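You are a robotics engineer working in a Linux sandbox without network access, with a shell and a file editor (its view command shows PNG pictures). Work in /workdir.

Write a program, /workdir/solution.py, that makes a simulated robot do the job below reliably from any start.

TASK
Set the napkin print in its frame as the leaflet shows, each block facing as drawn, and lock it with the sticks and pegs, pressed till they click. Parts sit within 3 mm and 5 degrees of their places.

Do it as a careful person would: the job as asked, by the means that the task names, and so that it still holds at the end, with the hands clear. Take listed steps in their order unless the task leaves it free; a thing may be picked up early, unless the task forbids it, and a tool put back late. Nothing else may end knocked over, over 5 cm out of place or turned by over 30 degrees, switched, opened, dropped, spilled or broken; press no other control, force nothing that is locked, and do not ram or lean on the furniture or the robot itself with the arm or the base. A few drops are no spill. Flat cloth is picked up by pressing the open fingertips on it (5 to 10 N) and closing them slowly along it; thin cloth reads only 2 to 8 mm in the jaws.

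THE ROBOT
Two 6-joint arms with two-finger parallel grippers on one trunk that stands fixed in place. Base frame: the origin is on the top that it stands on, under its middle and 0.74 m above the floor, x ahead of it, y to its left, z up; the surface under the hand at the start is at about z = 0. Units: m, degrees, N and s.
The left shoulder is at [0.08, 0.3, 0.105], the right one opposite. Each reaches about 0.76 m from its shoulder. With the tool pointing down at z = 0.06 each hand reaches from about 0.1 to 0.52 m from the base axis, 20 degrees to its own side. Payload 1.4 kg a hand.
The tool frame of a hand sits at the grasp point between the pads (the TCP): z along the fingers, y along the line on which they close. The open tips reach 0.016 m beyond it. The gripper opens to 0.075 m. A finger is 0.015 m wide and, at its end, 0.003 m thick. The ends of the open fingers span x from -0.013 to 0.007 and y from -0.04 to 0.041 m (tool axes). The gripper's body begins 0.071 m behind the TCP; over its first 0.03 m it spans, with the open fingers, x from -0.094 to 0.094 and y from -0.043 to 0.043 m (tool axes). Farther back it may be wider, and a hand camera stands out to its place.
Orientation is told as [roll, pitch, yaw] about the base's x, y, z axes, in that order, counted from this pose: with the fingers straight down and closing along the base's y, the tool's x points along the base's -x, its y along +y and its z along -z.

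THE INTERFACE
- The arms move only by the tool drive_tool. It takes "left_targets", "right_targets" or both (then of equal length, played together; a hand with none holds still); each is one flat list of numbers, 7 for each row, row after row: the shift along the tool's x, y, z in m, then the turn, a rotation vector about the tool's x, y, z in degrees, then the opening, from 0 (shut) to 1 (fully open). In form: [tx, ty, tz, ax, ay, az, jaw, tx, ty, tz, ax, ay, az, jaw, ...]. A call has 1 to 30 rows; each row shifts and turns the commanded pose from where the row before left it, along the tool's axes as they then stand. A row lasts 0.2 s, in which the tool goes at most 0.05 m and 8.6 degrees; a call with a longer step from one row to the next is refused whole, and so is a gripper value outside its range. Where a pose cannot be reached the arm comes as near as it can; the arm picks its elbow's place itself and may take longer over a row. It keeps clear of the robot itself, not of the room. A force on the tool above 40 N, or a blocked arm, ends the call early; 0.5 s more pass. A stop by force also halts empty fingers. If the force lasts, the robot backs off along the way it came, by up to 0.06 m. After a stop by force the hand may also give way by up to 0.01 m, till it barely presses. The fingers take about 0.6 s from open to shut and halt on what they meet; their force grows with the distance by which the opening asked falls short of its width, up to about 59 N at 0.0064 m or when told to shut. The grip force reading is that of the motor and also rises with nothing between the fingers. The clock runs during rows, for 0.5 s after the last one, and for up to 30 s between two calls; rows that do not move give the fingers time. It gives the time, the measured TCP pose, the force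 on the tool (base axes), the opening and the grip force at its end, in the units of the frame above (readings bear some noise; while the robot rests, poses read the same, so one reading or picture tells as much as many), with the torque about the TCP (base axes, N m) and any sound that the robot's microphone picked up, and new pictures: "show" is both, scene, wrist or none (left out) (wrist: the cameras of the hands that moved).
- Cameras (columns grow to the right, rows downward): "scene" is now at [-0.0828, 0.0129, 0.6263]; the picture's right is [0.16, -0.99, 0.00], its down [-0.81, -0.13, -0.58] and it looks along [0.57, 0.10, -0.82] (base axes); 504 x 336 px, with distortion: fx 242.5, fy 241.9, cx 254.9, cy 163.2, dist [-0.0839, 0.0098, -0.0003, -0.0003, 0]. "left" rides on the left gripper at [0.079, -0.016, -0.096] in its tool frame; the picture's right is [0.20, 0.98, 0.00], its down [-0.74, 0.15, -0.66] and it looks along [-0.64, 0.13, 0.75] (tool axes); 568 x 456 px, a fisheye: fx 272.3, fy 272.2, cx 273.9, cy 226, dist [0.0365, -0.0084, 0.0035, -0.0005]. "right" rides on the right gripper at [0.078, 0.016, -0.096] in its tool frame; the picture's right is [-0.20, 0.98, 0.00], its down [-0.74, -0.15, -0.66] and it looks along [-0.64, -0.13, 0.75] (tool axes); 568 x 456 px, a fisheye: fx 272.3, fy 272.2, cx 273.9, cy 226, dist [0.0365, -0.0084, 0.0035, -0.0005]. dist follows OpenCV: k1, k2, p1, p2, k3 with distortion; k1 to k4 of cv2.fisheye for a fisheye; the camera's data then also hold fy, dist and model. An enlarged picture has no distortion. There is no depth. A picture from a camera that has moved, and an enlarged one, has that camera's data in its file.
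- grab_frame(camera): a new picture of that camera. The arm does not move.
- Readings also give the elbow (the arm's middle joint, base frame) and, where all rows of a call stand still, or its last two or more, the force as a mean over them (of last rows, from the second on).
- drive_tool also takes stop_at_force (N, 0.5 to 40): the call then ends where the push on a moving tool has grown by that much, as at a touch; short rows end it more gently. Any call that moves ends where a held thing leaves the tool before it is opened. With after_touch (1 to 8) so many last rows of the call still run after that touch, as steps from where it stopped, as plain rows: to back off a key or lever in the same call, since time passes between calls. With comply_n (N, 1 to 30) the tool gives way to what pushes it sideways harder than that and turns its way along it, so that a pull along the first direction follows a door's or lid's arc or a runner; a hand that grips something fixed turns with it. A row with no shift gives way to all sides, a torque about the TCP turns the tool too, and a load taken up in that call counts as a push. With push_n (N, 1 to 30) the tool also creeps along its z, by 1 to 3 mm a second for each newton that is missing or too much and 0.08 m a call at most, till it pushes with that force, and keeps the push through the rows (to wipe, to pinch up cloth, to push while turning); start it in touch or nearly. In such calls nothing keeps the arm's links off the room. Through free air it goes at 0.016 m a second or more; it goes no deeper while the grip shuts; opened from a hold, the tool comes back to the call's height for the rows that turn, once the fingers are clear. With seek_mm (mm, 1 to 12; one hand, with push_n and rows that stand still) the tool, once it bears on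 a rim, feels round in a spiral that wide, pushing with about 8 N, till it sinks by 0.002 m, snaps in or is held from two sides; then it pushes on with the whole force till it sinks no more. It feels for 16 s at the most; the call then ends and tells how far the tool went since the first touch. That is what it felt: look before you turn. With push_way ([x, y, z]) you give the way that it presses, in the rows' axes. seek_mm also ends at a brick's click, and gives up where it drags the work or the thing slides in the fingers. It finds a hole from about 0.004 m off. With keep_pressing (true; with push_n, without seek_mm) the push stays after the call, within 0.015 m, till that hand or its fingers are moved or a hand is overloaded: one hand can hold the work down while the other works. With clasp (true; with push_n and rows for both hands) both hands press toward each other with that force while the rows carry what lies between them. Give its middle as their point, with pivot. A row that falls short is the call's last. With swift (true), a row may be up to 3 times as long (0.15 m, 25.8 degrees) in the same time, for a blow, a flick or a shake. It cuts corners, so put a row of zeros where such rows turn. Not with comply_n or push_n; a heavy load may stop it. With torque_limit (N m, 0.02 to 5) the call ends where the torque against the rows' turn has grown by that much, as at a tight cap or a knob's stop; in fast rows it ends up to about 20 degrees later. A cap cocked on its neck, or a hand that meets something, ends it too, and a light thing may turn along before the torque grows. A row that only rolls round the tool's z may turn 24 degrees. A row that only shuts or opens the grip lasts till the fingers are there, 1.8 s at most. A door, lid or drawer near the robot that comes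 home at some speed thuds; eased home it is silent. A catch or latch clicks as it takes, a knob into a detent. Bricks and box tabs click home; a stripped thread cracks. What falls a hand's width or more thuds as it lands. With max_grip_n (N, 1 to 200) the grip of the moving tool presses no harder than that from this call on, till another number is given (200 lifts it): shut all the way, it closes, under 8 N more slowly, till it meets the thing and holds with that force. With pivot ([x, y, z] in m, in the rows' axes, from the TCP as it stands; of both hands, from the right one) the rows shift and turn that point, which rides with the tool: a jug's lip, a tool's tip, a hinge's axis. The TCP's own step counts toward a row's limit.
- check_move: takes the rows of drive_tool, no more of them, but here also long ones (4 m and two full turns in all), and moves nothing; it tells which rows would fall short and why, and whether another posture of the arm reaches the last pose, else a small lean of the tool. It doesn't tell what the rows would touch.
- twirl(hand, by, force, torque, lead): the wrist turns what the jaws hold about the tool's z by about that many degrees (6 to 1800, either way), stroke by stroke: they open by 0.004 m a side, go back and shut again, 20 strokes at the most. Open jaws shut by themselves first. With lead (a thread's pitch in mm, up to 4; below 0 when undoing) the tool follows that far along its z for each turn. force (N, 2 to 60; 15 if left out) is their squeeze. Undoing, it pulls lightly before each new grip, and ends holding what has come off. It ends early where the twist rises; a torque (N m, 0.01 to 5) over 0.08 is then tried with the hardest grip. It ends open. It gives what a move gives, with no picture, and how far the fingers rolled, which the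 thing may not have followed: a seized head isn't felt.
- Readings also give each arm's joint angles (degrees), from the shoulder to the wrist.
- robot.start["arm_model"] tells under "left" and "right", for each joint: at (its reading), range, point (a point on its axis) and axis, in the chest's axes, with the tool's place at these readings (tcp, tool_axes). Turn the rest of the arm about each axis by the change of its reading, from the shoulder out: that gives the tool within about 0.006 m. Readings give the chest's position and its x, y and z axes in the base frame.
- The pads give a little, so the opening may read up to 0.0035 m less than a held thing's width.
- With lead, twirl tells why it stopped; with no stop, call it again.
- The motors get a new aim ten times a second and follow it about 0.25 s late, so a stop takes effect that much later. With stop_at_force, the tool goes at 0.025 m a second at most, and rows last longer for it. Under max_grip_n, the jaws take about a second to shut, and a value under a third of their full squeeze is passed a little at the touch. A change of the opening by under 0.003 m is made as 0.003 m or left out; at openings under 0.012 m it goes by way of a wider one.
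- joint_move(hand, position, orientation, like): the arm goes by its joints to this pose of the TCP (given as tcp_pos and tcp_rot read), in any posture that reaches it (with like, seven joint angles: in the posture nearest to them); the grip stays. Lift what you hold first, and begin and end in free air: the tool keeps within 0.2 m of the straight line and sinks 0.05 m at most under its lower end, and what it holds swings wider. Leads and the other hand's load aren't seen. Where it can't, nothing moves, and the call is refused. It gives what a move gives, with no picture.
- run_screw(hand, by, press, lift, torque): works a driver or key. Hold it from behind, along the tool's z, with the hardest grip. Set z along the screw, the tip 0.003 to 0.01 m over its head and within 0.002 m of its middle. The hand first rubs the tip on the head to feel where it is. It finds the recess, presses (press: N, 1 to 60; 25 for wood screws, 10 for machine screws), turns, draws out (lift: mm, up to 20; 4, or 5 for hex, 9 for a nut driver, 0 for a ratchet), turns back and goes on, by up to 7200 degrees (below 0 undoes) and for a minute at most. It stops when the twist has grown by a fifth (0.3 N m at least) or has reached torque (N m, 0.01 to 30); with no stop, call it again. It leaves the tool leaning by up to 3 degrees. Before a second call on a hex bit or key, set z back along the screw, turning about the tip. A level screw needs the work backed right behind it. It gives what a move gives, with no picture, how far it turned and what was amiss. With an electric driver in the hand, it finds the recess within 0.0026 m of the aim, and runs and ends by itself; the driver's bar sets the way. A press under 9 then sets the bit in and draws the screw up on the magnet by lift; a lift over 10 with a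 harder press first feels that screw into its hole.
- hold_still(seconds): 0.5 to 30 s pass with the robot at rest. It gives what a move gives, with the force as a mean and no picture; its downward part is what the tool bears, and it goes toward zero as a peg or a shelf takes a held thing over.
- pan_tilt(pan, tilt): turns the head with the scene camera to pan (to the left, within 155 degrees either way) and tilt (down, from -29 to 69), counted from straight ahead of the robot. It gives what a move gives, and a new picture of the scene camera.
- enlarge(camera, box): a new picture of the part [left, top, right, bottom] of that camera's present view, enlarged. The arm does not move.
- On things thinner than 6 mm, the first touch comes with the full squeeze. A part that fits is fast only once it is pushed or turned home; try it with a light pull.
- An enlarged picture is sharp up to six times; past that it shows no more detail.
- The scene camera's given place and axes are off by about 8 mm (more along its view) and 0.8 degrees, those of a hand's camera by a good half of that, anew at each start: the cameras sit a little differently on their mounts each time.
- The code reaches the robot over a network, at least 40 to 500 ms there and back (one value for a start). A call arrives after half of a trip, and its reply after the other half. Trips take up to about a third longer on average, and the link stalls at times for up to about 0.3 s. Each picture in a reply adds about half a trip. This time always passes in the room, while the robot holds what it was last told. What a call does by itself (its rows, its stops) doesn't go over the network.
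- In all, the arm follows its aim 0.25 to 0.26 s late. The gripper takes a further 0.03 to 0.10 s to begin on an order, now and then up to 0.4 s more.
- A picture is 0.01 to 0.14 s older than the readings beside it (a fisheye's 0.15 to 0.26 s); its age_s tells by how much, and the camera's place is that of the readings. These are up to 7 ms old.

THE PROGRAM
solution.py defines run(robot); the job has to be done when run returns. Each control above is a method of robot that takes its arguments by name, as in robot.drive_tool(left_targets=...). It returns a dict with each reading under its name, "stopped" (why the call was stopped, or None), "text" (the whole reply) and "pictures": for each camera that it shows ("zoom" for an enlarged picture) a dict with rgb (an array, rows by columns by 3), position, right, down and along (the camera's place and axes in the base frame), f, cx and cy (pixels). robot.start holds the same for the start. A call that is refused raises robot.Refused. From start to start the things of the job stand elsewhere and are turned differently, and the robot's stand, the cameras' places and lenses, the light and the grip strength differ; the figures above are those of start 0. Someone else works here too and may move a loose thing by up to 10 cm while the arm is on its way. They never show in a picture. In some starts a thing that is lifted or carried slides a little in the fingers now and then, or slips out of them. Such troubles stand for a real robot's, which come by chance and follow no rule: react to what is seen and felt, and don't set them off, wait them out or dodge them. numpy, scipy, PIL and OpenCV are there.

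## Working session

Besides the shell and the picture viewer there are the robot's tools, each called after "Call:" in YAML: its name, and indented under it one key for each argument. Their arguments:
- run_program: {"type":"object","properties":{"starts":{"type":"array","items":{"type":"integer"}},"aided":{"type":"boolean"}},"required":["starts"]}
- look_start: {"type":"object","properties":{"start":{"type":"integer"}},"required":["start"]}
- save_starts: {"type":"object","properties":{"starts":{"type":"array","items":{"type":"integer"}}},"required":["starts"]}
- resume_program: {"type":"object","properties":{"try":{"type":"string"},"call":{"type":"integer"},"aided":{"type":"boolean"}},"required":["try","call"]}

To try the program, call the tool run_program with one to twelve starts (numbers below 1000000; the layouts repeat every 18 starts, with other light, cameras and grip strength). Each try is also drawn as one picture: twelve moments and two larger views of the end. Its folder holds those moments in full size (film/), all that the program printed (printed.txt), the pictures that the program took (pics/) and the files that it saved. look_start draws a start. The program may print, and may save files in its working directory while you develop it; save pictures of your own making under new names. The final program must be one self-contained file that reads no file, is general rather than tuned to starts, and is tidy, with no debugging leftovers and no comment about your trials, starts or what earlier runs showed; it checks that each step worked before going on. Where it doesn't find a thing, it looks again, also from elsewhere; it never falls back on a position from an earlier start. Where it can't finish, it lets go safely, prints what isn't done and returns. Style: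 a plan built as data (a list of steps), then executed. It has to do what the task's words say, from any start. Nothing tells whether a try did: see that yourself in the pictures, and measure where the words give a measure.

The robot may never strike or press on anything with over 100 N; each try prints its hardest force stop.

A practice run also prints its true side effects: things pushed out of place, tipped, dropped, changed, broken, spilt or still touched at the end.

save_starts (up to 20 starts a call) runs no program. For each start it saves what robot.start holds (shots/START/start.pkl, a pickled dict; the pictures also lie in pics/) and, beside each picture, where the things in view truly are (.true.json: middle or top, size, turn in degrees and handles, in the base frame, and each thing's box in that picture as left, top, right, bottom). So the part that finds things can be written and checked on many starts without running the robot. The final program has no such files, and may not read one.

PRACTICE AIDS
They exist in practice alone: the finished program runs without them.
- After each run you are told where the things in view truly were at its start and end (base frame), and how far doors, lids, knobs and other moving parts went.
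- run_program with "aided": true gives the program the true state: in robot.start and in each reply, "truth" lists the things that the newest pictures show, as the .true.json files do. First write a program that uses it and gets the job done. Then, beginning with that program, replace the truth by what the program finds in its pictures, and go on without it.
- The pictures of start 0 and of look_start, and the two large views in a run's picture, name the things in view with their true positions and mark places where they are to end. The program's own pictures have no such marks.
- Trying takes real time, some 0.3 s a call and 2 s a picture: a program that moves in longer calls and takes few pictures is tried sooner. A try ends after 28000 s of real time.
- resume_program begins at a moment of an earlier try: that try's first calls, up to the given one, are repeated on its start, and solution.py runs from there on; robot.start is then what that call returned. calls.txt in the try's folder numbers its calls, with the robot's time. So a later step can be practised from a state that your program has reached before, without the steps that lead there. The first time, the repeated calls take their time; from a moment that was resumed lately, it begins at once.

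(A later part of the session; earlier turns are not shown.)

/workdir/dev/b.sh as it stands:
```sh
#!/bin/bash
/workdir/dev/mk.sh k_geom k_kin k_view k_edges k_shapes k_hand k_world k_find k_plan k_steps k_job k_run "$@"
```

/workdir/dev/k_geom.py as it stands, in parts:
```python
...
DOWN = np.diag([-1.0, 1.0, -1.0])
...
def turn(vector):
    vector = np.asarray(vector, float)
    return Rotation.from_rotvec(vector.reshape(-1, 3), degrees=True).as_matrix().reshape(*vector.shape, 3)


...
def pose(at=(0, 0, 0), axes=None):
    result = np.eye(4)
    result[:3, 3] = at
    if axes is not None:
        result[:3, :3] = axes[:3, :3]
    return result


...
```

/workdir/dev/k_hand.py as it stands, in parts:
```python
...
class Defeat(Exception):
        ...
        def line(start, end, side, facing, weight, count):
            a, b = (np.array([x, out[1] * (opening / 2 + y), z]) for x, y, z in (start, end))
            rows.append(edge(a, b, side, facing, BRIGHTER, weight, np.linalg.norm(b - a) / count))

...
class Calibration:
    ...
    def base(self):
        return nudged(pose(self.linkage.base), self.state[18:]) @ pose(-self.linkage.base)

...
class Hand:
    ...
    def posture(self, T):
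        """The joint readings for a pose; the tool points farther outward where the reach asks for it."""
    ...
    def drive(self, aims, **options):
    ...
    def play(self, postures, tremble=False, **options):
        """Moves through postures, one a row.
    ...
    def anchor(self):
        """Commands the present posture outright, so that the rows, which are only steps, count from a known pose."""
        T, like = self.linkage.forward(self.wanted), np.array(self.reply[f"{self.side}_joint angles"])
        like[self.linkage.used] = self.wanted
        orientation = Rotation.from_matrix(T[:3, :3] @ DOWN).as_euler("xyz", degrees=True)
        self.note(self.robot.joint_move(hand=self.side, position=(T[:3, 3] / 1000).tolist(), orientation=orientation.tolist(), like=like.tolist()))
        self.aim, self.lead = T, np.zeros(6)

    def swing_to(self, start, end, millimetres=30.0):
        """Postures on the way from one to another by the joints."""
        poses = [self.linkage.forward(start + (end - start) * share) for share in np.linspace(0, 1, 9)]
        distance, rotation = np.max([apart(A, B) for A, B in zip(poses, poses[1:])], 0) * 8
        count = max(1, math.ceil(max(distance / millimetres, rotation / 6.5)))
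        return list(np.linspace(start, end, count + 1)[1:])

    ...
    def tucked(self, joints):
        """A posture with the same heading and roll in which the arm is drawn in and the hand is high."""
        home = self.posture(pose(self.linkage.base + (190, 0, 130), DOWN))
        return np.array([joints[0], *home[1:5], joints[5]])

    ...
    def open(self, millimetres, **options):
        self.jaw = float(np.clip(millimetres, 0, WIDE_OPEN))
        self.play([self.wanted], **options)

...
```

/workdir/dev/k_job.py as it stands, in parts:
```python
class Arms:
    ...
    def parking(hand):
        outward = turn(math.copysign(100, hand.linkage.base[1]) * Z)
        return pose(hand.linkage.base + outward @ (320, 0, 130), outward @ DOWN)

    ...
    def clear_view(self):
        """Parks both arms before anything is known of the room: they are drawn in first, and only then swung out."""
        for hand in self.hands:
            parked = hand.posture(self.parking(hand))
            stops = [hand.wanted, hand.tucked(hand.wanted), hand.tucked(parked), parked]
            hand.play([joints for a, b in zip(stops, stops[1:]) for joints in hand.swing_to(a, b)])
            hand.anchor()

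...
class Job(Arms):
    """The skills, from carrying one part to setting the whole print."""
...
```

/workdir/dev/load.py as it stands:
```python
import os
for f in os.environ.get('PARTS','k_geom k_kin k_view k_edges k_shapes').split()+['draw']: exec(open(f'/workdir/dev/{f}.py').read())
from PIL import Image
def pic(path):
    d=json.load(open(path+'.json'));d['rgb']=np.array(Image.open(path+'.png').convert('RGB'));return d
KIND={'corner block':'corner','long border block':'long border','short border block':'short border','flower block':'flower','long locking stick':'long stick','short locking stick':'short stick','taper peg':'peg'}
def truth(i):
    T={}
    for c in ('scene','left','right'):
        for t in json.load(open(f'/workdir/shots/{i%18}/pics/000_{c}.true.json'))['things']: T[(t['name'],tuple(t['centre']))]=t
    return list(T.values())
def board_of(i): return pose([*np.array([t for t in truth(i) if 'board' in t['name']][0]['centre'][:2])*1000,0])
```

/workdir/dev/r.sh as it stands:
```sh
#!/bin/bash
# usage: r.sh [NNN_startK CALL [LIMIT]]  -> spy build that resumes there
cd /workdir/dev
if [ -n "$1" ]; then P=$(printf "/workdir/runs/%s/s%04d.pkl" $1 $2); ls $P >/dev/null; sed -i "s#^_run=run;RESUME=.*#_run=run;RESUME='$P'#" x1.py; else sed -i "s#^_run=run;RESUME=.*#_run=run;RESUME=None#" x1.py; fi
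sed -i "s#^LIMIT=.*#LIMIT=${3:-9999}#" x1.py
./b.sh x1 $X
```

View /workdir/runs/029_start200/v079.jpg

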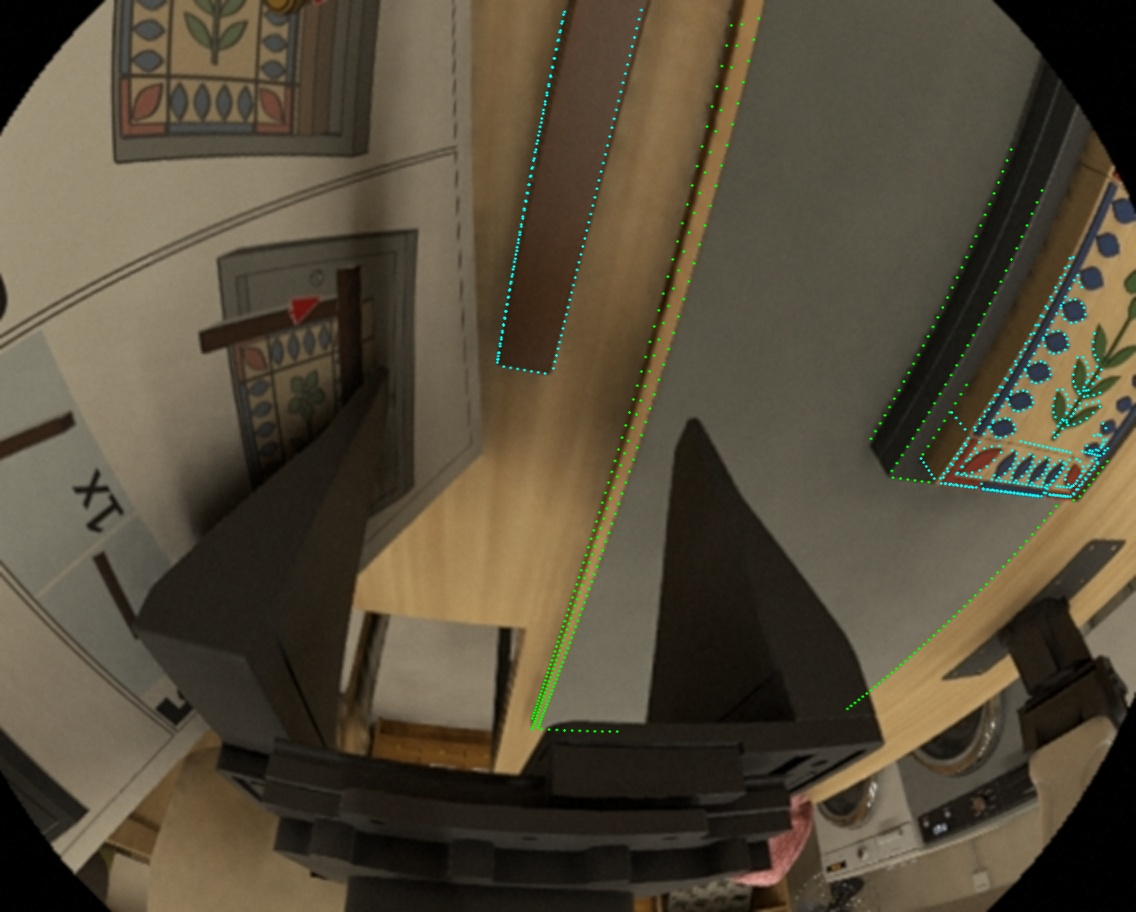

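View /workdir/runs/029_start200/v080.jpg

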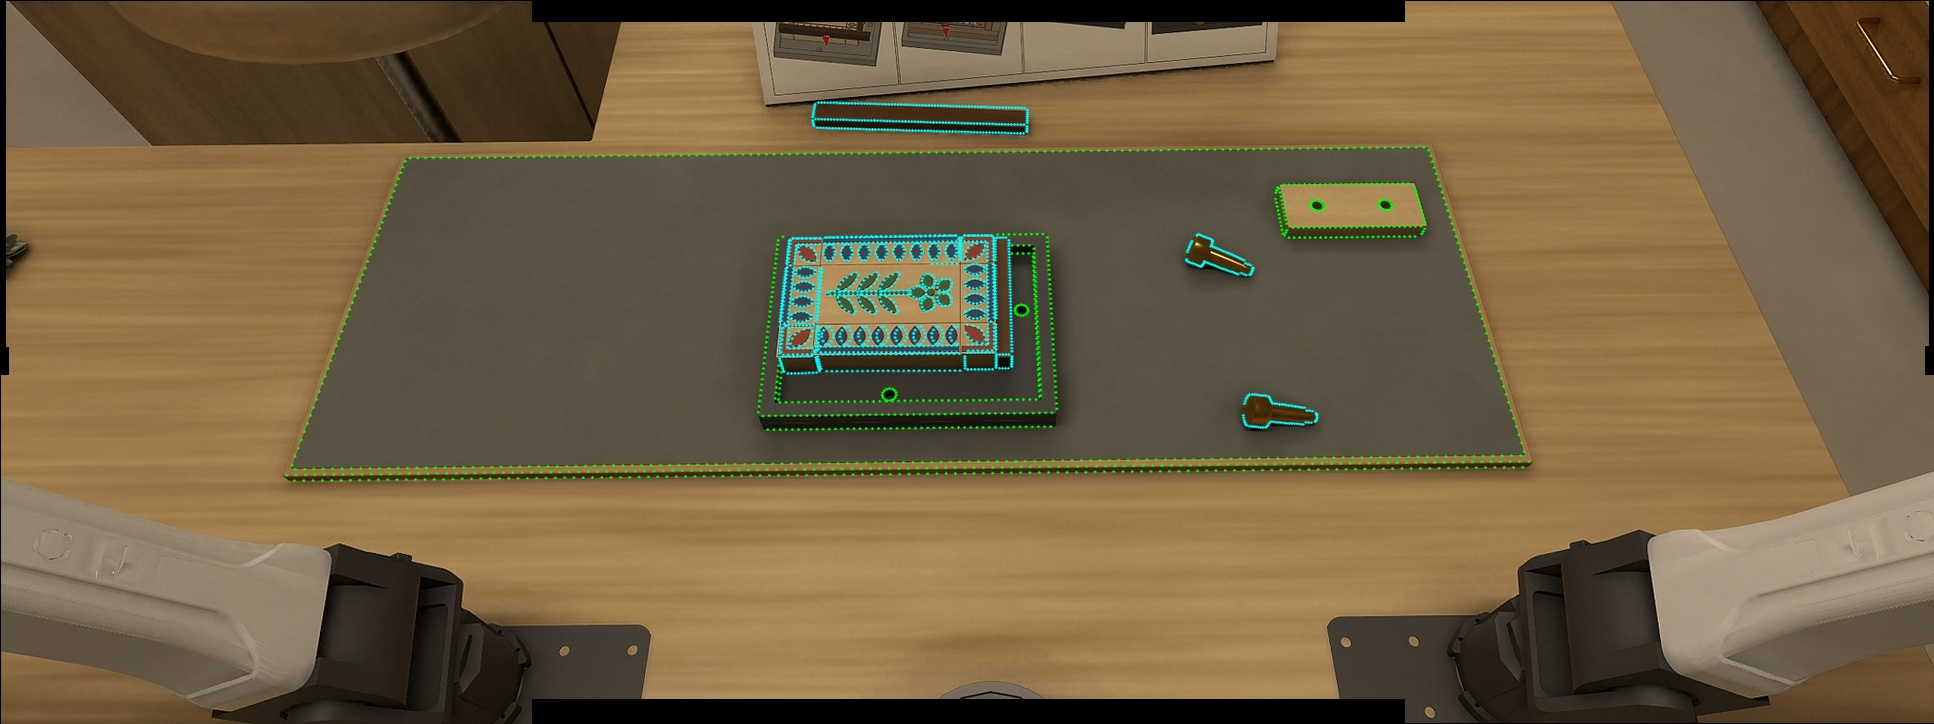

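```bash
cd /workdir; for s in 206 208 213; do echo == $s; grep -v "glance\|grip 0\|fingers\|!! \|bear\|misfit\|moved\|examine" runs/029_start$s/log.txt | cut -c1-200; done
```

```text
== 206
SURVEY 13 missing {} placed 0 v001
FETCH far left corner call 50 t 127.2 cpu 42
  pick corner left cost 2.4 at [287.3 257.7  20.6] lean 0 0 tip 20.6 to [49.5 73.5 21.5] final
FETCH far border call 73 t 177.6 cpu 46
  pick long border left cost 2.9 at [284.9 403.5  20.6] lean 15 15 tip 22.5 to [49.5 13.5 21.5] final
FETCH far right corner call 94 t 217.6 cpu 48
  pick corner left cost 2.5 at [226.8 206.8  20.6] lean 0 0 tip 20.6 to [ 49.5 -46.5  21.5] final
FETCH left border call 117 t 260.9 cpu 51
  pick short border left cost 2.4 at [ 231.7 -104.2   20.6] lean 0 0 tip 20.6 to [13.4 73.5 21.5] final
FETCH flower call 141 t 306.4 cpu 52
  pick flower right cost 3.2 at [ 223.3 -203.4   20.6] lean 0 0 tip 16.1 to [ 5.4 13.5 21.5] final
PUSH flower (np.int64(0),) call 163
FETCH right border call 173 t 369.2 cpu 54
  pick short border right cost 3.4 at [ 371.3 -169.    20.6] lean 0 0 tip 16.1 to [ 13.5 -54.5  21.5] final
PUSH right border (np.int64(1),) call 193
FETCH near left corner call 203 t 423.0 cpu 55
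  pick corner right cost 3.0 at [128.9 157.2  18.9] lean 23 15 tip 20.7 to [-22.5  73.5  21.5] final
      NEW 211 right hand out of reach, approached as far as the arm can row 4 (row 4: the arm would meet the robot's body; short by 0.007 m and 1.0 degrees)
      NEW 212 right hand out of reach, approached as far as the arm can row 1 (row 1: the arm would meet the robot's body; short by 0.012 m and 2.0 degrees)
      NEW 213 right hand out of reach, approached as far as the arm can row 1 (row 1: the arm would meet the robot's body; short by 0.012 m and 2.0 degrees)
      NEW 214 right hand out of reach, approached as far as the arm can row 1 (row 1: the arm would meet the robot's body; short by 0.011 m and 2.0 degrees)
      NEW 215 right hand out of reach, approached as far as the arm can row 1 (row 1: the arm would meet the robot's body; short by 0.012 m and 2.0 degrees)
   settle off 222 [-0.7 -5.2 -0.3 -1.1  0.5 -0.1] q [68.1 40.6 58.6 77.5 98.7 71.3] want [68.2 40.5 58.6 76.3 98.8 71.4] time: 458.4 left_tcp_pos: [-0.0038, 0.6207, 0.1345] left_tcp_rot: [4.5, -1.7, 9
      NEW 224 right hand out of reach, approached as far as the arm can row 27 (row 27: the arm would meet the robot's body; short by 0.006 m and 0.0 degrees)
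SURVEY 237 missing {} placed 6 v037
FETCH near left corner call 237 t 480.1 cpu 64
  barred right [120.  146.9  41.6] [ 94.  42.  70.  57. 114. -35.]
FETCH near left corner call 238 t 480.1 cpu 65
  pick corner right cost 5.0 at [127.6 150.1  24.5] lean 26 30 tip 20.5 to [-22.5  65.5  21.5] final
FETCH near left corner call 243 t 503.3 cpu 68
  barred right [124.8 141.2  35.4] [ 87.  28.  92.  36.  96. -43.]
FETCH near left corner call 244 t 503.3 cpu 70
  barred right [119.5 148.8  33.2] [ 94.  59.  43.  80. 116. -29.]
FETCH near left corner call 245 t 503.3 cpu 72
  pick corner left cost 4.5 at [127.2 148.4  18. ] lean 21 15 tip 19.9 to [-22.5  73.5  21.5] final
FETCH near border call 270 t 568.9 cpu 75
  pick long border left cost 3.2 at [383.8 207.5  20.6] lean 0 0 tip 16.1 to [-30.5  13.5  21.5] final
PUSH near border (np.int64(0),) call 289
FETCH near right corner call 299 t 621.1 cpu 77
  barred left [119.7 290.1  28. ] [ 23. -20. 148.  65.  96. -11.]
FETCH near right corner call 300 t 621.1 cpu 78
  barred left [122.3 288.4  24.6] [ 25.   0. 143.  66.  98.  -8.]
FETCH near right corner call 301 t 621.1 cpu 80
SURVEY 314 missing {} placed 8 v050
FETCH near right corner call 314 t 638.5 cpu 90
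SURVEY 323 missing {} placed 8 v051
FETCH near right corner call 323 t 638.5 cpu 98
SURVEY 332 missing {} placed 8 v052
FETCH near right corner call 332 t 638.5 cpu 107
SURVEY 341 missing {} placed 8 v053
FETCH near right corner call 341 t 638.5 cpu 116
SURVEY 350 missing {} placed 8 v054
FETCH near right corner call 350 t 638.5 cpu 125
SURVEY 359 missing {} placed 8 v055
== 208
SURVEY 13 missing {'short stick': 1} placed 0 v001
FETCH far left corner call 47 t 135.2 cpu 36
  pick corner left cost 2.4 at [295.4 260.4  20.6] lean 0 0 tip 20.6 to [49.5 73.5 21.5] final
FETCH far border call 71 t 198.4 cpu 43
  pick long border left cost 2.4 at [289.  321.4  20.6] lean 0 0 tip 20.6 to [49.5 13.3 21.5] final
FETCH far right corner call 90 t 235.9 cpu 44
  barred left [150.  312.2  23.7] [ 24. -19. 149.  61.  98. -32.]
FETCH far right corner call 91 t 235.9 cpu 51
  barred left [148.2 315.   24.1] [ 11. -36. 153.  62.  90. -46.]
FETCH far right corner call 92 t 235.9 cpu 57
  barred left [148.2 315.   24.1] [-41. -45. 155.  68.  90.  83.]
FETCH far right corner call 93 t 235.9 cpu 64
  barred right [155.4 303.6  25. ] [ 75.  63.  38.  43.  59. -37.]
FETCH far right corner call 96 t 274.2 cpu 71
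  pick corner left cost 7.8 at [148.2 315.   11.6] lean 30 30 tip 7.7 to [-55.  225.   11.6] stage
FETCH far right corner call 113 t 312.2 cpu 77
  pick corner left cost 2.4 at [229.2 324.4  20.6] lean 0 0 tip 20.6 to [ 49.5 -46.5  21.5] final
FETCH left border call 137 t 372.3 cpu 84
  pick short border left cost 2.4 at [241.2 -65.9  20.6] lean 0 0 tip 20.6 to [13.5 73.5 21.5] final
FETCH flower call 159 t 418.1 cpu 85
  pick flower right cost 3.5 at [ 250.7 -219.3   20.6] lean 15 15 tip 16.2 to [ 5.5 13.3 21.5] final
PUSH flower (np.int64(0),) call 184
FETCH right border call 194 t 497.7 cpu 87
  pick short border right cost 3.2 at [329.7 -87.6  20.6] lean 0 0 tip 16.1 to [ 13.5 -54.5  21.5] final
PUSH right border (np.int64(1),) call 216
FETCH near left corner call 228 t 566.1 cpu 88
  pick corner left cost 8.7 at [485.4 305.2  11.7] lean 0 0 tip 7.2 to [ -25.  -165.    11.8] stage
FETCH near left corner call 251 t 628.6 cpu 95
  pick corner right cost 6.7 at [261.1 -66.8  20.8] lean 30 40 tip 16.9 to [ -25.  -165.    14.9] stage
FETCH near left corner call 274 t 688.9 cpu 101
  pick corner left cost 2.9 at [262.8 -68.8  20.6] lean 15 15 tip 22.6 to [-22.5  73.5  21.5] final
FETCH near border call 297 t 747.6 cpu 105
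  pick long border left cost 3.1 at [396.  272.   20.6] lean 0 0 tip 16.1 to [-30.5  13.5  21.5] final
PUSH near border (np.int64(0),) call 318
FETCH near right corner call 328 t 811.1 cpu 108
  barred right [ 81.6 171.4  51.8] [ 93.  41.  66.  62. 118.  70.]
  barred right [ 93.9 175.9  71.3] [ 86.  49.  45.  78. 104.  65.]
      NEW 335 left hand out of reach, approached as far as the arm can row 6 (row 6: the arm would meet the robot's body; short by 0.012 m and 2.0 degrees)
FETCH near right corner call 336 t 833.9 cpu 112
  pick corner right cost 8.6 at [158.4 200.   11.8] lean 15 15 tip 7.4 to [ -25.  -285.    11.8] stage
FETCH near right corner call 360 t 897.3 cpu 116
  pick corner left cost 6.3 at [ 260.5 -188.2   20.8] lean 45 45 tip 22.2 to [-22.5 -54.5  21.5] final
   settle off 371 [22.5  4.2  5.5 -0.6  0.1  2.4] q [ 85.3  52.6  61.   58.9 134.  -93.3] want [ 88.   52.5  62.5  58.4 134.1 -92.9] time: 933.0 left_tcp_pos: [0.2475, -0.1883, 0.061] left_tcp_rot: [7
SURVEY 385 missing {} placed 8 v063
FETCH near right corner call 385 t 951.9 cpu 127
  barred left [ 247.1 -188.    34.3] [ 86.  53.  65.  54. 134. -95.]
FETCH near right corner call 386 t 951.9 cpu 129
  pick corner left cost 6.9 at [ 260.6 -188.2   20.8] lean 30 40 tip 16.9 to [ -55.  -225.    14.9] stage
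FETCH near right corner call 415 t 1037.1 cpu 131
  pick corner left cost 3.1 at [ 232.4 -120.3   20.6] lean 0 0 tip 16.1 to [-30.5 -46.5  21.5] final
PUSH near right corner (np.int64(0),) call 440
FETCH short stick call 450 t 1108.9 cpu 133
  pick short stick right cost 3.2 at [ 432.2 -315.9   15.3] lean 12 0 tip 13.4 to [ 13.5 -72.2  18.9] final
PUSH short stick (np.int64(1),) call 477
FETCH long stick call 487 t 1195.7 cpu 136
  pick long stick left cost 3.2 at [408.9   5.8  19.8] lean 8 0 tip 17.8 to [-48.5   0.   18.9] final
FETCH long stick call 494 t 1218.4 cpu 137
  pick long stick left cost 3.4 at [410.    6.3  17.8] lean 0 0 tip 15.8 to [-48.5   0.   18.9] final
   settle off 503 [ 0.8 -0.8  4.8 -0.3 -0.4  0. ] q [ 43.9  53.   41.8  81.6  89.4 -39.5] want [ 43.9  53.2  42.7  81.1  89.4 -39.5] time: 1235.5 left_tcp_pos: [0.4107, -0.0007, 0.0607] left_tcp_rot: 
SURVEY 516 missing {} placed 10 v082
FETCH long stick call 516 t 1249.0 cpu 144
  pick long stick left cost 3.5 at [410.1   7.1  17.9] lean 15 15 tip 17.9 to [-48.5   0.   18.9] final
   settle off 536 [ 3.4 -2.9  2.9 -0.9 -0.9 -0.2] q [ 42.4 -12.5 132.6  34.4  67.9 -43. ] want [ 42.5 -12.3 132.9  35.2  68.  -42.7] time: 1311.9 left_tcp_pos: [0.2423, 0.0864, 0.0619] left_tcp_rot: [
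SURVEY 551 missing {} placed 10 v086
FETCH long stick call 551 t 1331.5 cpu 153
  pick long stick right cost 3.5 at [408.9   5.8  21.6] lean 15 15 tip 17.2 to [-48.5   0.   18.9] final
      height over 1.3 [-0.4  0.4]
PUSH long stick (np.int64(0),) call 577
FETCH near peg call 587 t 1429.2 cpu 159
  pick peg right cost 4.1 at [ 448.  -259.9   17. ] lean 35 45 tip 16.5 to [-51.8  13.   26.4] final
    sight 0.56 0.8 [ 2.9 -3.7  1.3  0.6 -0.  -0. ] v096
      height over 7.8 [-4.9  6. ]
      height over 8.4 [-4.4  5.3]
    sight 0.6 0.79 [ 2.4  1.3  0.  -0.5 -1.1  0. ] v097
      NEW 622 heard snap
FETCH right peg call 625 t 1527.2 cpu 161
  pick peg right cost 7.1 at [463.6 -91.   14.6] lean 19 40 tip 7.6 to [ -55.  -225.     8.3] stage
FETCH right peg call 629 t 1533.8 cpu 165
  pick peg right cost 6.8 at [466.8 -85.8  12.4] lean 10 25 tip 9.5 to [ -25.  -165.     8.3] stage
   settle off 645 [-2.9 -0.3 -4.3 -0.2  0.7 -0.1] q [ 28.5  49.6  56.9  63.4  87.3 -15.7] want [ 28.4  49.5  56.1  63.6  87.3 -16. ] time: 1571.0 left_tcp_pos: [0.0015, 0.6294, 0.1326] left_tcp_rot: [
SURVEY 658 missing {} placed 12 v101
FETCH right peg call 658 t 1583.8 cpu 173
  pick peg right cost 7.2 at [467.2 -89.8  10.8] lean 25 40 tip 5.8 to [ -55.  -225.     8.3] stage
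FETCH right peg call 676 t 1644.1 cpu 187
  pick peg right cost 3.8 at [ 233.8 -130.1   16.9] lean 35 45 tip 16.4 to [ 13.  -75.8  26.4] final
    sight 0.65 0.83 [ 2.2 -2.2  1.2 -0.4  0.   0. ] v109
      height over 8.2 [-8.6 -0.4]
      height over 8.4 [-8.2 -0.9]
    sight 0.72 0.83 [ 1.6 -0.2  0.  -0.4  0.  -0. ] v110
      NEW 705 heard snap
SURVEY 721 missing {} placed 13 v111
== 213
SURVEY 17 missing {} placed 0 v001
FETCH far left corner call 50 t 131.0 cpu 40
  pick corner left cost 2.4 at [308.5 376.4  20.6] lean 0 0 tip 20.6 to [49.5 73.5 21.5] final
FETCH far border call 77 t 192.5 cpu 42
  pick long border left cost 2.4 at [374.4 273.8  20.6] lean 0 0 tip 20.6 to [49.5 13.5 21.5] final
FETCH far right corner call 100 t 243.0 cpu 43
  pick corner left cost 2.4 at [257.  498.9  20.6] lean 0 0 tip 20.6 to [ 49.5 -46.5  21.5] final
FETCH left border call 126 t 296.8 cpu 44
  pick short border right cost 2.9 at [411.6 -43.7  20.6] lean 15 15 tip 20.6 to [13.5 73.5 21.5] final
   settle off 148 [ 1.9 -1.3 -6.7 -0.7  0.2 -0. ] q [  71.9   52.6   44.    76.7  101.3 -104.2] want [  72.2   51.9   43.7   76.9  101.3 -104. ] time: 354.3 left_tcp_pos: [0.0053, 0.6023, 0.1323] left
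SURVEY 167 missing {} placed 3 v020
FETCH left border call 167 t 371.4 cpu 53
  pick short border left cost 2.9 at [411.5 -42.8  22.3] lean 15 15 tip 24.2 to [13.5 73.5 21.5] final
FETCH flower call 199 t 456.1 cpu 55
  pick flower left cost 3.3 at [ 163.  -120.8   16.6] lean 9 0 tip 12.2 to [ 5.5 13.5 21.5] final
PUSH flower (np.int64(0),) call 224
FETCH right border call 236 t 529.9 cpu 56
  pick short border right cost 3.8 at [354.  -50.3  20.6] lean 15 15 tip 22.5 to [  5.5 -46.5  21.5] final
PUSH right border (np.int64(0),) call 265
FETCH near left corner call 275 t 614.0 cpu 58
  pick corner left cost 2.9 at [169.9  98.   11.6] lean 15 15 tip 13.5 to [-23.2  73.5  21.5] final
FETCH near border call 300 t 675.5 cpu 59
  pick long border left cost 4.6 at [231.9 326.5  20.6] lean 15 15 tip 16.3 to [-31.2  13.5  21.5] final
      NEW 305 left hand out of reach, approached as far as the arm can row 5 (row 5: the arm would meet the robot's body; short by 0.007 m and 2.0 degrees)
PUSH near border (np.int64(0),) call 325
FETCH near right corner call 337 t 748.7 cpu 61
  pick corner left cost 3.2 at [276.3 245.8  20.6] lean 0 0 tip 16.1 to [-30.5 -46.6  21.5] final
PUSH near right corner (np.int64(0),) call 362
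FETCH short stick call 373 t 820.9 cpu 62
  pick short stick right cost 11.8 at [ 357.7 -319.5    5. ] lean 0 0 tip 5.0 to [ -25. -165.    5.] stage
FETCH short stick call 395 t 874.7 cpu 70
  pick short stick left cost 9.6 at [266.2 -58.5  14. ] lean 0 70 tip 12.0 to [ -81.5 -270.    10.2] stage
FETCH short stick call 424 t 946.8 cpu 74
  pick short stick right cost 3.3 at [ 206.9 -160.8   17.2] lean 3 0 tip 15.2 to [ 13.5 -74.3  18.9] final
PUSH short stick (np.int64(1),) call 447
FETCH long stick call 457 t 1023.0 cpu 78
  pick long stick left cost 3.2 at [420.8 201.8  20. ] lean 7 0 tip 18.0 to [-48.8   0.   18.9] final
      height over -1.8 [-0.  -0.4]
PUSH long stick (np.int64(0),) call 485
FETCH near peg call 495 t 1113.7 cpu 81
  pick peg right cost 3.8 at [ 282.5 -260.1   17. ] lean 35 45 tip 16.5 to [-51.8  13.   26.4] final
    sight 0.47 0.81 [ 1.6 -2.4  0.7  0.2 -0.4  0. ] v078
   settle off 523 [-3.2 -1.1 -3.5 -0.1  0.2  0. ] q [ 55.6  31.2  80.5  55.3  42.5 -70.2] want [ 55.4  31.6  79.1  56.4  42.5 -70.5] time: 1183.7 left_tcp_pos: [0.005, 0.6055, 0.1287] left_tcp_rot: [2
SURVEY 542 missing {} placed 11 v079
FETCH near peg call 542 t 1201.9 cpu 94
  pick peg left cost 3.9 at [ 283.7 -258.4   19.2] lean 50 30 tip 19.5 to [-51.8  13.   26.4] final
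   settle off 550 [-0.6  3.6 -5.1  0.5  0.8  0.2] q [ 56.6  52.   57.   37.5  49.5 -42.5] want [ 56.8  52.2  55.7  38.   49.8 -42.7] time: 1242.2 left_tcp_pos: [0.3046, -0.2256, 0.0435] left_tcp_rot: 
SURVEY 567 missing {} placed 11 v081
FETCH near peg call 567 t 1256.9 cpu 106
  pick peg right cost 4.2 at [ 286.9 -259.2   17. ] lean 35 45 tip 16.5 to [-51.8  13.   26.4] final
    sight 0.47 0.81 [ 1.6 -1.9  0.8 -0.1 -0.5  0. ] v085
      height over 7.5 [-4.3  8.1]
      height over 7.6 [-3.6  7.6]
    sight 0.62 0.79 [ 1.8 -0.5  0.  -1.1 -0.8  0. ] v086
      NEW 604 heard snap
FETCH right peg call 607 t 1373.6 cpu 108
  pick peg right cost 5.7 at [ 359.5 -233.4   24.3] lean 40 60 tip 20.4 to [ 13.  -75.8  26.4] final
   settle off 618 [-2.2  1.1  5.  -0.1  0.6  0.5] q [ 45.5   4.6 140.1  31.3 130.  -90. ] want [ 45.1   5.7 140.7  29.1 130.3 -90. ] time: 1396.2 left_tcp_pos: [0.0029, 0.6035, 0.1331] left_tcp_rot: [
SURVEY 635 missing {} placed 12 v089
FETCH right peg call 635 t 1408.5 cpu 118
  pick peg right cost 6.0 at [ 358.6 -236.1   22.4] lean 13 10 tip 15.0 to [ -55.  -225.     8.3] stage
FETCH right peg call 656 t 1465.0 cpu 123
  pick peg right cost 4.4 at [ 229.6 -125.6   16.9] lean 20 60 tip 16.0 to [ 13.  -75.8  26.4] final
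    sight 0.59 0.83 [ 1.4 -1.9  0.4  0.6 -0.5 -0. ] v097
      height over 7.7 [-7.9  0.4]
      height over 7.9 [-7.5  0.2]
    sight 0.42 0.83 [1.4 0.6 0.  0.3 0.4 0. ] v098
      NEW 687 heard snap
SURVEY 707 missing {} placed 13 v099
```

```bash
cd /workdir; cat dev/x4.py | head -40; cat dev/rp.py; cat > dev/x5.py <<'EOF'

def run(robot):
    J=Job(robot);J.clear_view();out={}
    for h in J.hands:
        s=np.sign(h.linkage.base[1])
        for k,T in enumerate((pose((400,s*50,110),turn(-s*40*Z)@DOWN),pose((270,s*200,110),DOWN))):
            w=h.posture(T)
            h.play(h.swing_to(h.wanted,h.tucked(h.wanted))+h.swing_to(h.tucked(h.wanted),h.tucked(w))+h.swing_to(h.tucked(w),w));h.anchor()
            rec=[]
            seq=list(np.arange(0,2.01,.5))+list(np.arange(1.75,-2.01,-.25))+list(np.arange(-1.75,2.01,.25))
            sg=np.array([1,1,-1,1,1,1.])
            for a in seq:
                h.drive([w+a*sg]);rec.append((a*sg,h.joints-w))
            out[h.side,k,'loop']=rec
            rec=[]
            for n in range(6):
                off=np.random.RandomState(n).uniform(-3,3,6)
                h.drive([w+off/2,w+off]);h.drive([w+off/2,w]);a=h.joints-w
                h.drive(list(w+h.TREMOR));b=h.joints-w
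                h.drive([w]*5);c=h.joints-w
                h.drive([w+off/2,w+off]);h.drive([w+off/2,w]+list(np.repeat(w+1.5*h.TREMOR,2,0)));d=h.joints-w
                rec.append((off,a,b,c,d))
            out[h.side,k,'trem']=rec
        p=h.posture(J.parking(h));h.play(h.swing_to(h.wanted,h.tucked(h.wanted))+h.swing_to(h.tucked(h.wanted),h.tucked(p))+h.swing_to(h.tucked(p),p))
    pickle.dump(out,open('fr.pkl','wb'))
EOF
X=x5 dev/r.sh "" "" 900
```

```text
def _exp(J,plan):
    h=J.hands[0];L=h.linkage;W=J.world
    def rot(T): return [float(v) for v in Rotation.from_matrix(T[:3,:3]@DOWN).as_euler('xyz',degrees=True)]
    def off(q,name): say(name,np.array2string(h.joints-q,precision=2),difference(L.forward(h.joints),L.forward(q)),'load',np.array2string(L.loads(q),precision=2))
    J.park();h.jaw=0.
    q=h.posture(J.parking(h));T=L.forward(q)
    for k in range(2):
        h.note(J.robot.joint_move(hand='left',position=[float(v) for v in T[:3,3]/1000],orientation=rot(T)));say(h.reply['text'][-300:]) if k==0 else 0;off(q,'jm')
        h.aim=T;h.wanted=q;h.drive([q]*3);off(q,'still');h.shake();off(q,'shake');h.shake();off(q,'shake')
    def goto(T):
        w=h.posture(T);h.play(h.swing_to(h.wanted,h.tucked(h.wanted))+h.swing_to(h.tucked(h.wanted),h.tucked(w))+h.swing_to(h.tucked(w),w));return w
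    for at,R in (((330,380,130),DOWN),((480,330,110),DOWN),((200,0,130),turn(-50*Z)@DOWN),((200,-200,110),turn(-70*Z)@turn(-30*Y)@DOWN),((330,380,130),turn(40*X)@DOWN),((330,380,130),turn(-40*Y)@turn(90*Z)@DOWN)):
        w=goto(pose(at,R));off(w,'arrive')
        for _ in range(3): h.shake();off(w,'  shake')
    P=gripper_points(0)
    for ax,lean in ((Y,0),(Y,25),(Y,35),(Y,45),(Y,55),(Y,65),(Y,-40),(Y,-55),(X,45),(X,60)):
        best=None
        for yaw in range(0,360,15):
            R=turn(yaw*Z)@DOWN@turn(lean*ax);T=pose((360,380,0),R);T=shifted(T,(9+25-carry(T,P)[:,2].min())*Z)
            c=reach_cost(h,np.array([T]))[0]+abs(h.calibration.joints_for(T,L.at)[3])/100
            if np.isfinite(c) and (best is None or c<best[0]): best=(c,T)
        if best is None: continue
        T=best[1];J.travel(h,T,tremble=True);g=W.glance(h);h.settle(T);W.glance(h)
        out=[]
        for d in (12,6,6,6,6):
            h.move(shifted(h.goal,-d*Z),step=2);z=carry(h.tool,P)[:,2];out.append(round(z.min()-9,1))
        say('LEAN',ax,lean,'down in tool',-h.tool[2,:3]*100,'model gap',out,'lowest',P[z.argmin()],'force',h.force,round(g.match,2))
        h.move(shifted(h.goal,45*Z))
    raise Enough
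Job.work=_exp
"""offline replay: J=state(run,call); g=seen(J,run,picname,width)"""
import os,pickle,json,glob
os.environ['PARTS']='k_geom k_kin k_view k_edges k_shapes k_hand k_world k_find k_plan k_steps k_job'
exec(open('/workdir/dev/load.py').read())
np.set_printoptions(suppress=True,precision=1,linewidth=170)
class Fake:
    class Refused(Exception): pass
    def __init__(s,start): s.start=start;s.next=None
    def grab_frame(s,camera): return {'pictures':{camera:s.next}}
    def check_move(s,**k): return {'text':''}
def state(run,call):
    d=pickle.load(open(f'/workdir/runs/{run}/s{call:04d}.pkl','rb'));J=Job(Fake(d['link']))
    W=J.world=World(d['board']);W.robot=[Solid(c) for c in d['robot']];W.leaflet=Solid(d['leaflet'])
    W.parts=[Part(**{**p,'step':None if p['step'] is None else PLAN[p['step']]}) for _,p in d['parts']];J.busy=None if d['busy'] is None else J.hands[d['busy']]
    W.head=d.get('head')
    for h,x in zip(J.hands,d['hands']):
        h.nominal=h.mount;h.calibration.state,h.calibration.cover=x.pop('state'),x.pop('cover');h.__dict__.update(x)
    return J
def seen(J,path,width):
    p=pic(path);h=J.hands['right' in os.path.basename(path)];q=h.linkage.inverse(View(p).pose@inv(h.nominal))
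    h.calibration.moved(q-h.joints);h.joints=q;h.width=width;J.robot.next=p
    return J.world.glance(h)
def show(W,g,name,k=2):
    im=cv2.resize(g.view.rgb,None,fx=k,fy=k,interpolation=cv2.INTER_CUBIC);back=inv(g.camera)
    items=[(s,T,(0,255,0),W.screens(g,landmarks=False)) for s,T in W.landmarks()]+[(p.shape,p.pose,(0,255,255),W.screens(g,[p])) for p in W.parts]
    for shape,T,col,sc in items:
        rows,_=visible_edges(g.view,shape,back@T,sc)
        for u in g.view.pixels(carry(back@T,rows[:,POINT])): cv2.circle(im,tuple(np.rint(((u+.5)*k-.5)*16).astype(int)),12,col,-1,cv2.LINE_AA,4)
    cv2.imwrite(name,im[...,::-1])
```

Call:
run_program:
  starts: [213,206]

```text
start 213: the program ran to its end; ended at 487 s after 308 calls; force stops 0; side effects: none; picture: runs/030_start213/film.png
truly, at the start (base frame, m): corner block middle [0.169, 0.091, 0.012], turned -161.0 degrees; corner block middle [0.253, 0.491, 0.021], turned -108.0 degrees; corner block middle [0.305, 0.369, 0.021], turned 87.0 degrees; corner block middle [0.274, 0.239, 0.021], turned -140.0 degrees; long border block middle [0.371, 0.267, 0.021], turned 105.0 degrees; long border block middle [0.229, 0.319, 0.021], turned 57.0 degrees; short border block middle [0.41, -0.049, 0.021], turned -53.0 degrees; short border block middle [0.353, -0.056, 0.021], turned 85.0 degrees; flower block middle [0.163, -0.128, 0.017], turned -107.0 degrees; long locking stick middle [0.419, 0.196, 0.018], turned 91.0 degrees; short locking stick middle [0.359, -0.325, 0.005], turned 19.0 degrees; taper peg middle [0.284, -0.266, 0.017], turned -140.0 degrees; taper peg middle [0.36, -0.239, 0.024], turned 153.0 degrees; printing parts board middle [0.325, 0.1, 0.011], turned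 -90.0 degrees; printing frame middle [0.29, 0.1, 0.019], turned -90.0 degrees; printing leaflet middle [0.636, 0.096, 0.133], turned -77.0 degrees
truly, at the end (base frame, m): corner block middle [0.169, 0.091, 0.012], turned -161.0 degrees; corner block middle [0.253, 0.491, 0.021], turned -108.0 degrees; corner block middle [0.305, 0.369, 0.021], turned 87.0 degrees; corner block middle [0.274, 0.239, 0.021], turned -140.0 degrees; long border block middle [0.371, 0.267, 0.021], turned 105.0 degrees; long border block middle [0.229, 0.319, 0.021], turned 57.0 degrees; short border block middle [0.41, -0.049, 0.021], turned -53.0 degrees; short border block middle [0.353, -0.056, 0.021], turned 85.0 degrees; flower block middle [0.163, -0.128, 0.017], turned -107.0 degrees; long locking stick middle [0.419, 0.196, 0.018], turned 91.0 degrees; short locking stick middle [0.359, -0.325, 0.005], turned 19.0 degrees; taper peg middle [0.284, -0.266, 0.017], turned -140.0 degrees; taper peg middle [0.36, -0.239, 0.024], turned 153.0 degrees

start 206: the program ran to its end; ended at 447 s after 308 calls; force stops 0; side effects: none; picture: runs/030_start206/film.png
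truly, at the start (base frame, m): corner block middle [0.133, 0.166, 0.018], turned 120.0 degrees; corner block middle [0.289, 0.266, 0.021], turned -109.0 degrees; corner block middle [0.118, 0.3, 0.012], turned -123.0 degrees; corner block middle [0.229, 0.215, 0.021], turned 118.0 degrees; long border block middle [0.385, 0.216, 0.021], turned 174.0 degrees; long border block middle [0.286, 0.411, 0.021], turned 79.0 degrees; short border block middle [0.235, -0.095, 0.021], turned 33.0 degrees; short border block middle [0.374, -0.159, 0.021], turned 49.0 degrees; flower block middle [0.227, -0.194, 0.021], turned -44.0 degrees; long locking stick middle [0.397, 0.077, 0.018], turned -79.0 degrees; short locking stick middle [0.177, -0.315, 0.018], turned -25.0 degrees; taper peg middle [0.379, -0.232, 0.022], turned -13.0 degrees; taper peg middle [0.436, -0.281, 0.008], turned 63.0 degrees; printing parts board middle [0.275, 0.05, 0.011], turned -90.0 degrees; printing frame middle [0.24, 0.05, 0.019], turned -90.0 degrees; printing leaflet middle [0.587, 0.042, 0.133], turned -84.0 degrees
truly, at the end (base frame, m): corner block middle [0.133, 0.166, 0.018], turned 120.0 degrees; corner block middle [0.289, 0.266, 0.021], turned -109.0 degrees; corner block middle [0.118, 0.3, 0.012], turned -123.0 degrees; corner block middle [0.229, 0.215, 0.021], turned 118.0 degrees; long border block middle [0.385, 0.216, 0.021], turned 174.0 degrees; long border block middle [0.286, 0.411, 0.021], turned 79.0 degrees; short border block middle [0.235, -0.095, 0.021], turned 33.0 degrees; short border block middle [0.374, -0.159, 0.021], turned 49.0 degrees; flower block middle [0.227, -0.194, 0.021], turned -44.0 degrees; long locking stick middle [0.397, 0.077,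 0.018], turned -79.0 degrees; short locking stick middle [0.177, -0.315, 0.018], turned -25.0 degrees; taper peg middle [0.379, -0.232, 0.022], turned -13.0 degrees; taper peg middle [0.436, -0.281, 0.008], turned 63.0 degrees
```

```bash
cd /workdir; cat > /tmp/a.py <<'EOF'
import pickle,numpy as np,cv2
np.set_printoptions(suppress=True,precision=2,linewidth=200)
im=np.full((4*2*130,6*260,3),255,np.uint8);r=0
for s in (213,206):
    d=pickle.load(open(f'runs/030_start{s}/fr.pkl','rb'))
    for k,v in d.items():
        if k[2]=='loop':
            a=np.array([x[0] for x in v]);q=np.array([x[1] for x in v])
            for j in range(6):
                P=np.int32(np.c_[j*260+130+a[:,j]*55,r*130+65-(q[:,j]-a[:,j])*40])
                cv2.line(im,(j*260+10,r*130+65),(j*260+250,r*130+65),(200,200,200))
                for t in (-1,1): cv2.line(im,(j*260+10,r*130+65+40*t),(j*260+250,r*130+65+40*t),(230,230,230))
                cv2.polylines(im,[P[:21]],False,(255,0,0));cv2.polylines(im,[P[20:]],False,(0,0,255))
            r+=1
        else:
            print(s,k)
            for n,name in ((1,'arrive'),(2,'tremor'),(3,'rest'),(4,'slow tremor')):
                x=np.array([e[n] for e in v]);print('   ',name.ljust(12),'mean',x.mean(0),'sd',x.std(0))
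cv2.imwrite('pics/m.png',im)
EOF
python /tmp/a.py
```

```text
213 ('left', 0, 'trem')
    arrive       mean [-0.03  0.22 -0.06  0.09 -0.02 -0.09] sd [0.12 0.5  0.49 0.38 0.21 0.23]
    tremor       mean [-0.05  0.16 -0.38  0.3   0.06 -0.09] sd [0.1  0.3  0.69 0.41 0.07 0.09]
    rest         mean [-0.02  0.18 -0.42  0.3   0.07 -0.09] sd [0.08 0.28 0.65 0.42 0.04 0.09]
    slow tremor  mean [ 0.01  0.29 -0.67  0.5  -0.02 -0.05] sd [0.07 0.16 0.42 0.21 0.08 0.16]
213 ('left', 1, 'trem')
    arrive       mean [-0.11 -0.06  0.19  0.08 -0.01 -0.16] sd [0.21 0.38 0.45 0.23 0.18 0.29]
    tremor       mean [-0.1  -0.14  0.07  0.04 -0.02 -0.2 ] sd [0.08 0.16 0.17 0.12 0.06 0.1 ]
    rest         mean [-0.13 -0.14  0.07  0.04 -0.03 -0.21] sd [0.06 0.15 0.16 0.12 0.06 0.1 ]
    slow tremor  mean [-0.02 -0.14  0.04  0.15  0.05 -0.04] sd [0.17 0.08 0.16 0.2  0.08 0.13]
213 ('right', 0, 'trem')
    arrive       mean [-0.09  0.69 -0.86  0.31 -0.05 -0.03] sd [0.16 0.47 0.79 0.25 0.16 0.25]
    tremor       mean [ 0.    0.14 -0.23  0.19  0.15 -0.04] sd [0.08 0.18 0.43 0.24 0.08 0.12]
    rest         mean [ 0.02  0.11 -0.19  0.14  0.16 -0.02] sd [0.06 0.18 0.39 0.21 0.09 0.11]
    slow tremor  mean [-0.06  0.26 -0.77  0.35  0.1  -0.06] sd [0.12 0.27 0.58 0.26 0.08 0.12]
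213 ('right', 1, 'trem')
    arrive       mean [-0.07 -0.03  0.01  0.26  0.07 -0.05] sd [0.22 0.21 0.24 0.27 0.19 0.35]
    tremor       mean [-0.13 -0.15  0.07  0.13  0.09 -0.11] sd [0.06 0.18 0.17 0.1  0.1  0.17]
    rest         mean [-0.11 -0.16  0.08  0.11  0.06 -0.11] sd [0.08 0.17 0.16 0.12 0.09 0.18]
    slow tremor  mean [-0.16 -0.08 -0.12  0.26  0.07 -0.18] sd [0.13 0.17 0.17 0.11 0.09 0.19]
206 ('left', 0, 'trem')
    arrive       mean [-0.09  0.36 -0.15  0.13  0.   -0.15] sd [0.1  0.3  0.38 0.45 0.16 0.28]
    tremor       mean [-0.02  0.19 -0.44  0.31  0.06 -0.11] sd [0.08 0.09 0.25 0.17 0.11 0.06]
    rest         mean [-0.03  0.2  -0.44  0.29  0.02 -0.11] sd [0.03 0.14 0.26 0.2  0.09 0.06]
    slow tremor  mean [-0.07  0.18 -0.71  0.49 -0.   -0.11] sd [0.09 0.05 0.16 0.19 0.1  0.1 ]
206 ('left', 1, 'trem')
    arrive       mean [-0.12 -0.01 -0.01  0.24  0.06 -0.17] sd [0.12 0.31 0.2  0.29 0.14 0.23]
    tremor       mean [-0.1  -0.1  -0.01  0.18  0.04 -0.15] sd [0.12 0.1  0.05 0.13 0.04 0.1 ]
    rest         mean [-0.13 -0.11 -0.01  0.16  0.03 -0.16] sd [0.09 0.1  0.04 0.15 0.07 0.1 ]
    slow tremor  mean [-0.14 -0.16  0.05  0.31  0.03 -0.19] sd [0.09 0.1  0.09 0.14 0.07 0.08]
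206 ('right', 0, 'trem')
    arrive       mean [ 0.    0.4  -0.3   0.25 -0.01 -0.07] sd [0.16 0.45 0.26 0.22 0.19 0.21]
    tremor       mean [-0.07  0.11 -0.22  0.24  0.01 -0.08] sd [0.06 0.17 0.32 0.21 0.04 0.09]
    rest         mean [-0.06  0.08 -0.21  0.21  0.01 -0.06] sd [0.05 0.18 0.29 0.18 0.04 0.09]
    slow tremor  mean [-0.12  0.12 -0.32  0.33  0.03 -0.08] sd [0.06 0.15 0.45 0.31 0.07 0.09]
206 ('right', 1, 'trem')
    arrive       mean [-0.03  0.1  -0.04  0.2   0.05 -0.09] sd [0.22 0.18 0.14 0.33 0.31 0.19]
    tremor       mean [-0.04 -0.08  0.02  0.12  0.07 -0.05] sd [0.09 0.17 0.07 0.11 0.1  0.1 ]
    rest         mean [-0.04 -0.12  0.05  0.09  0.06 -0.04] sd [0.08 0.14 0.07 0.12 0.08 0.11]
    slow tremor  mean [-0.08 -0.17  0.01  0.21  0.09 -0.02] sd [0.08 0.04 0.1  0.14 0.06 0.09]
```

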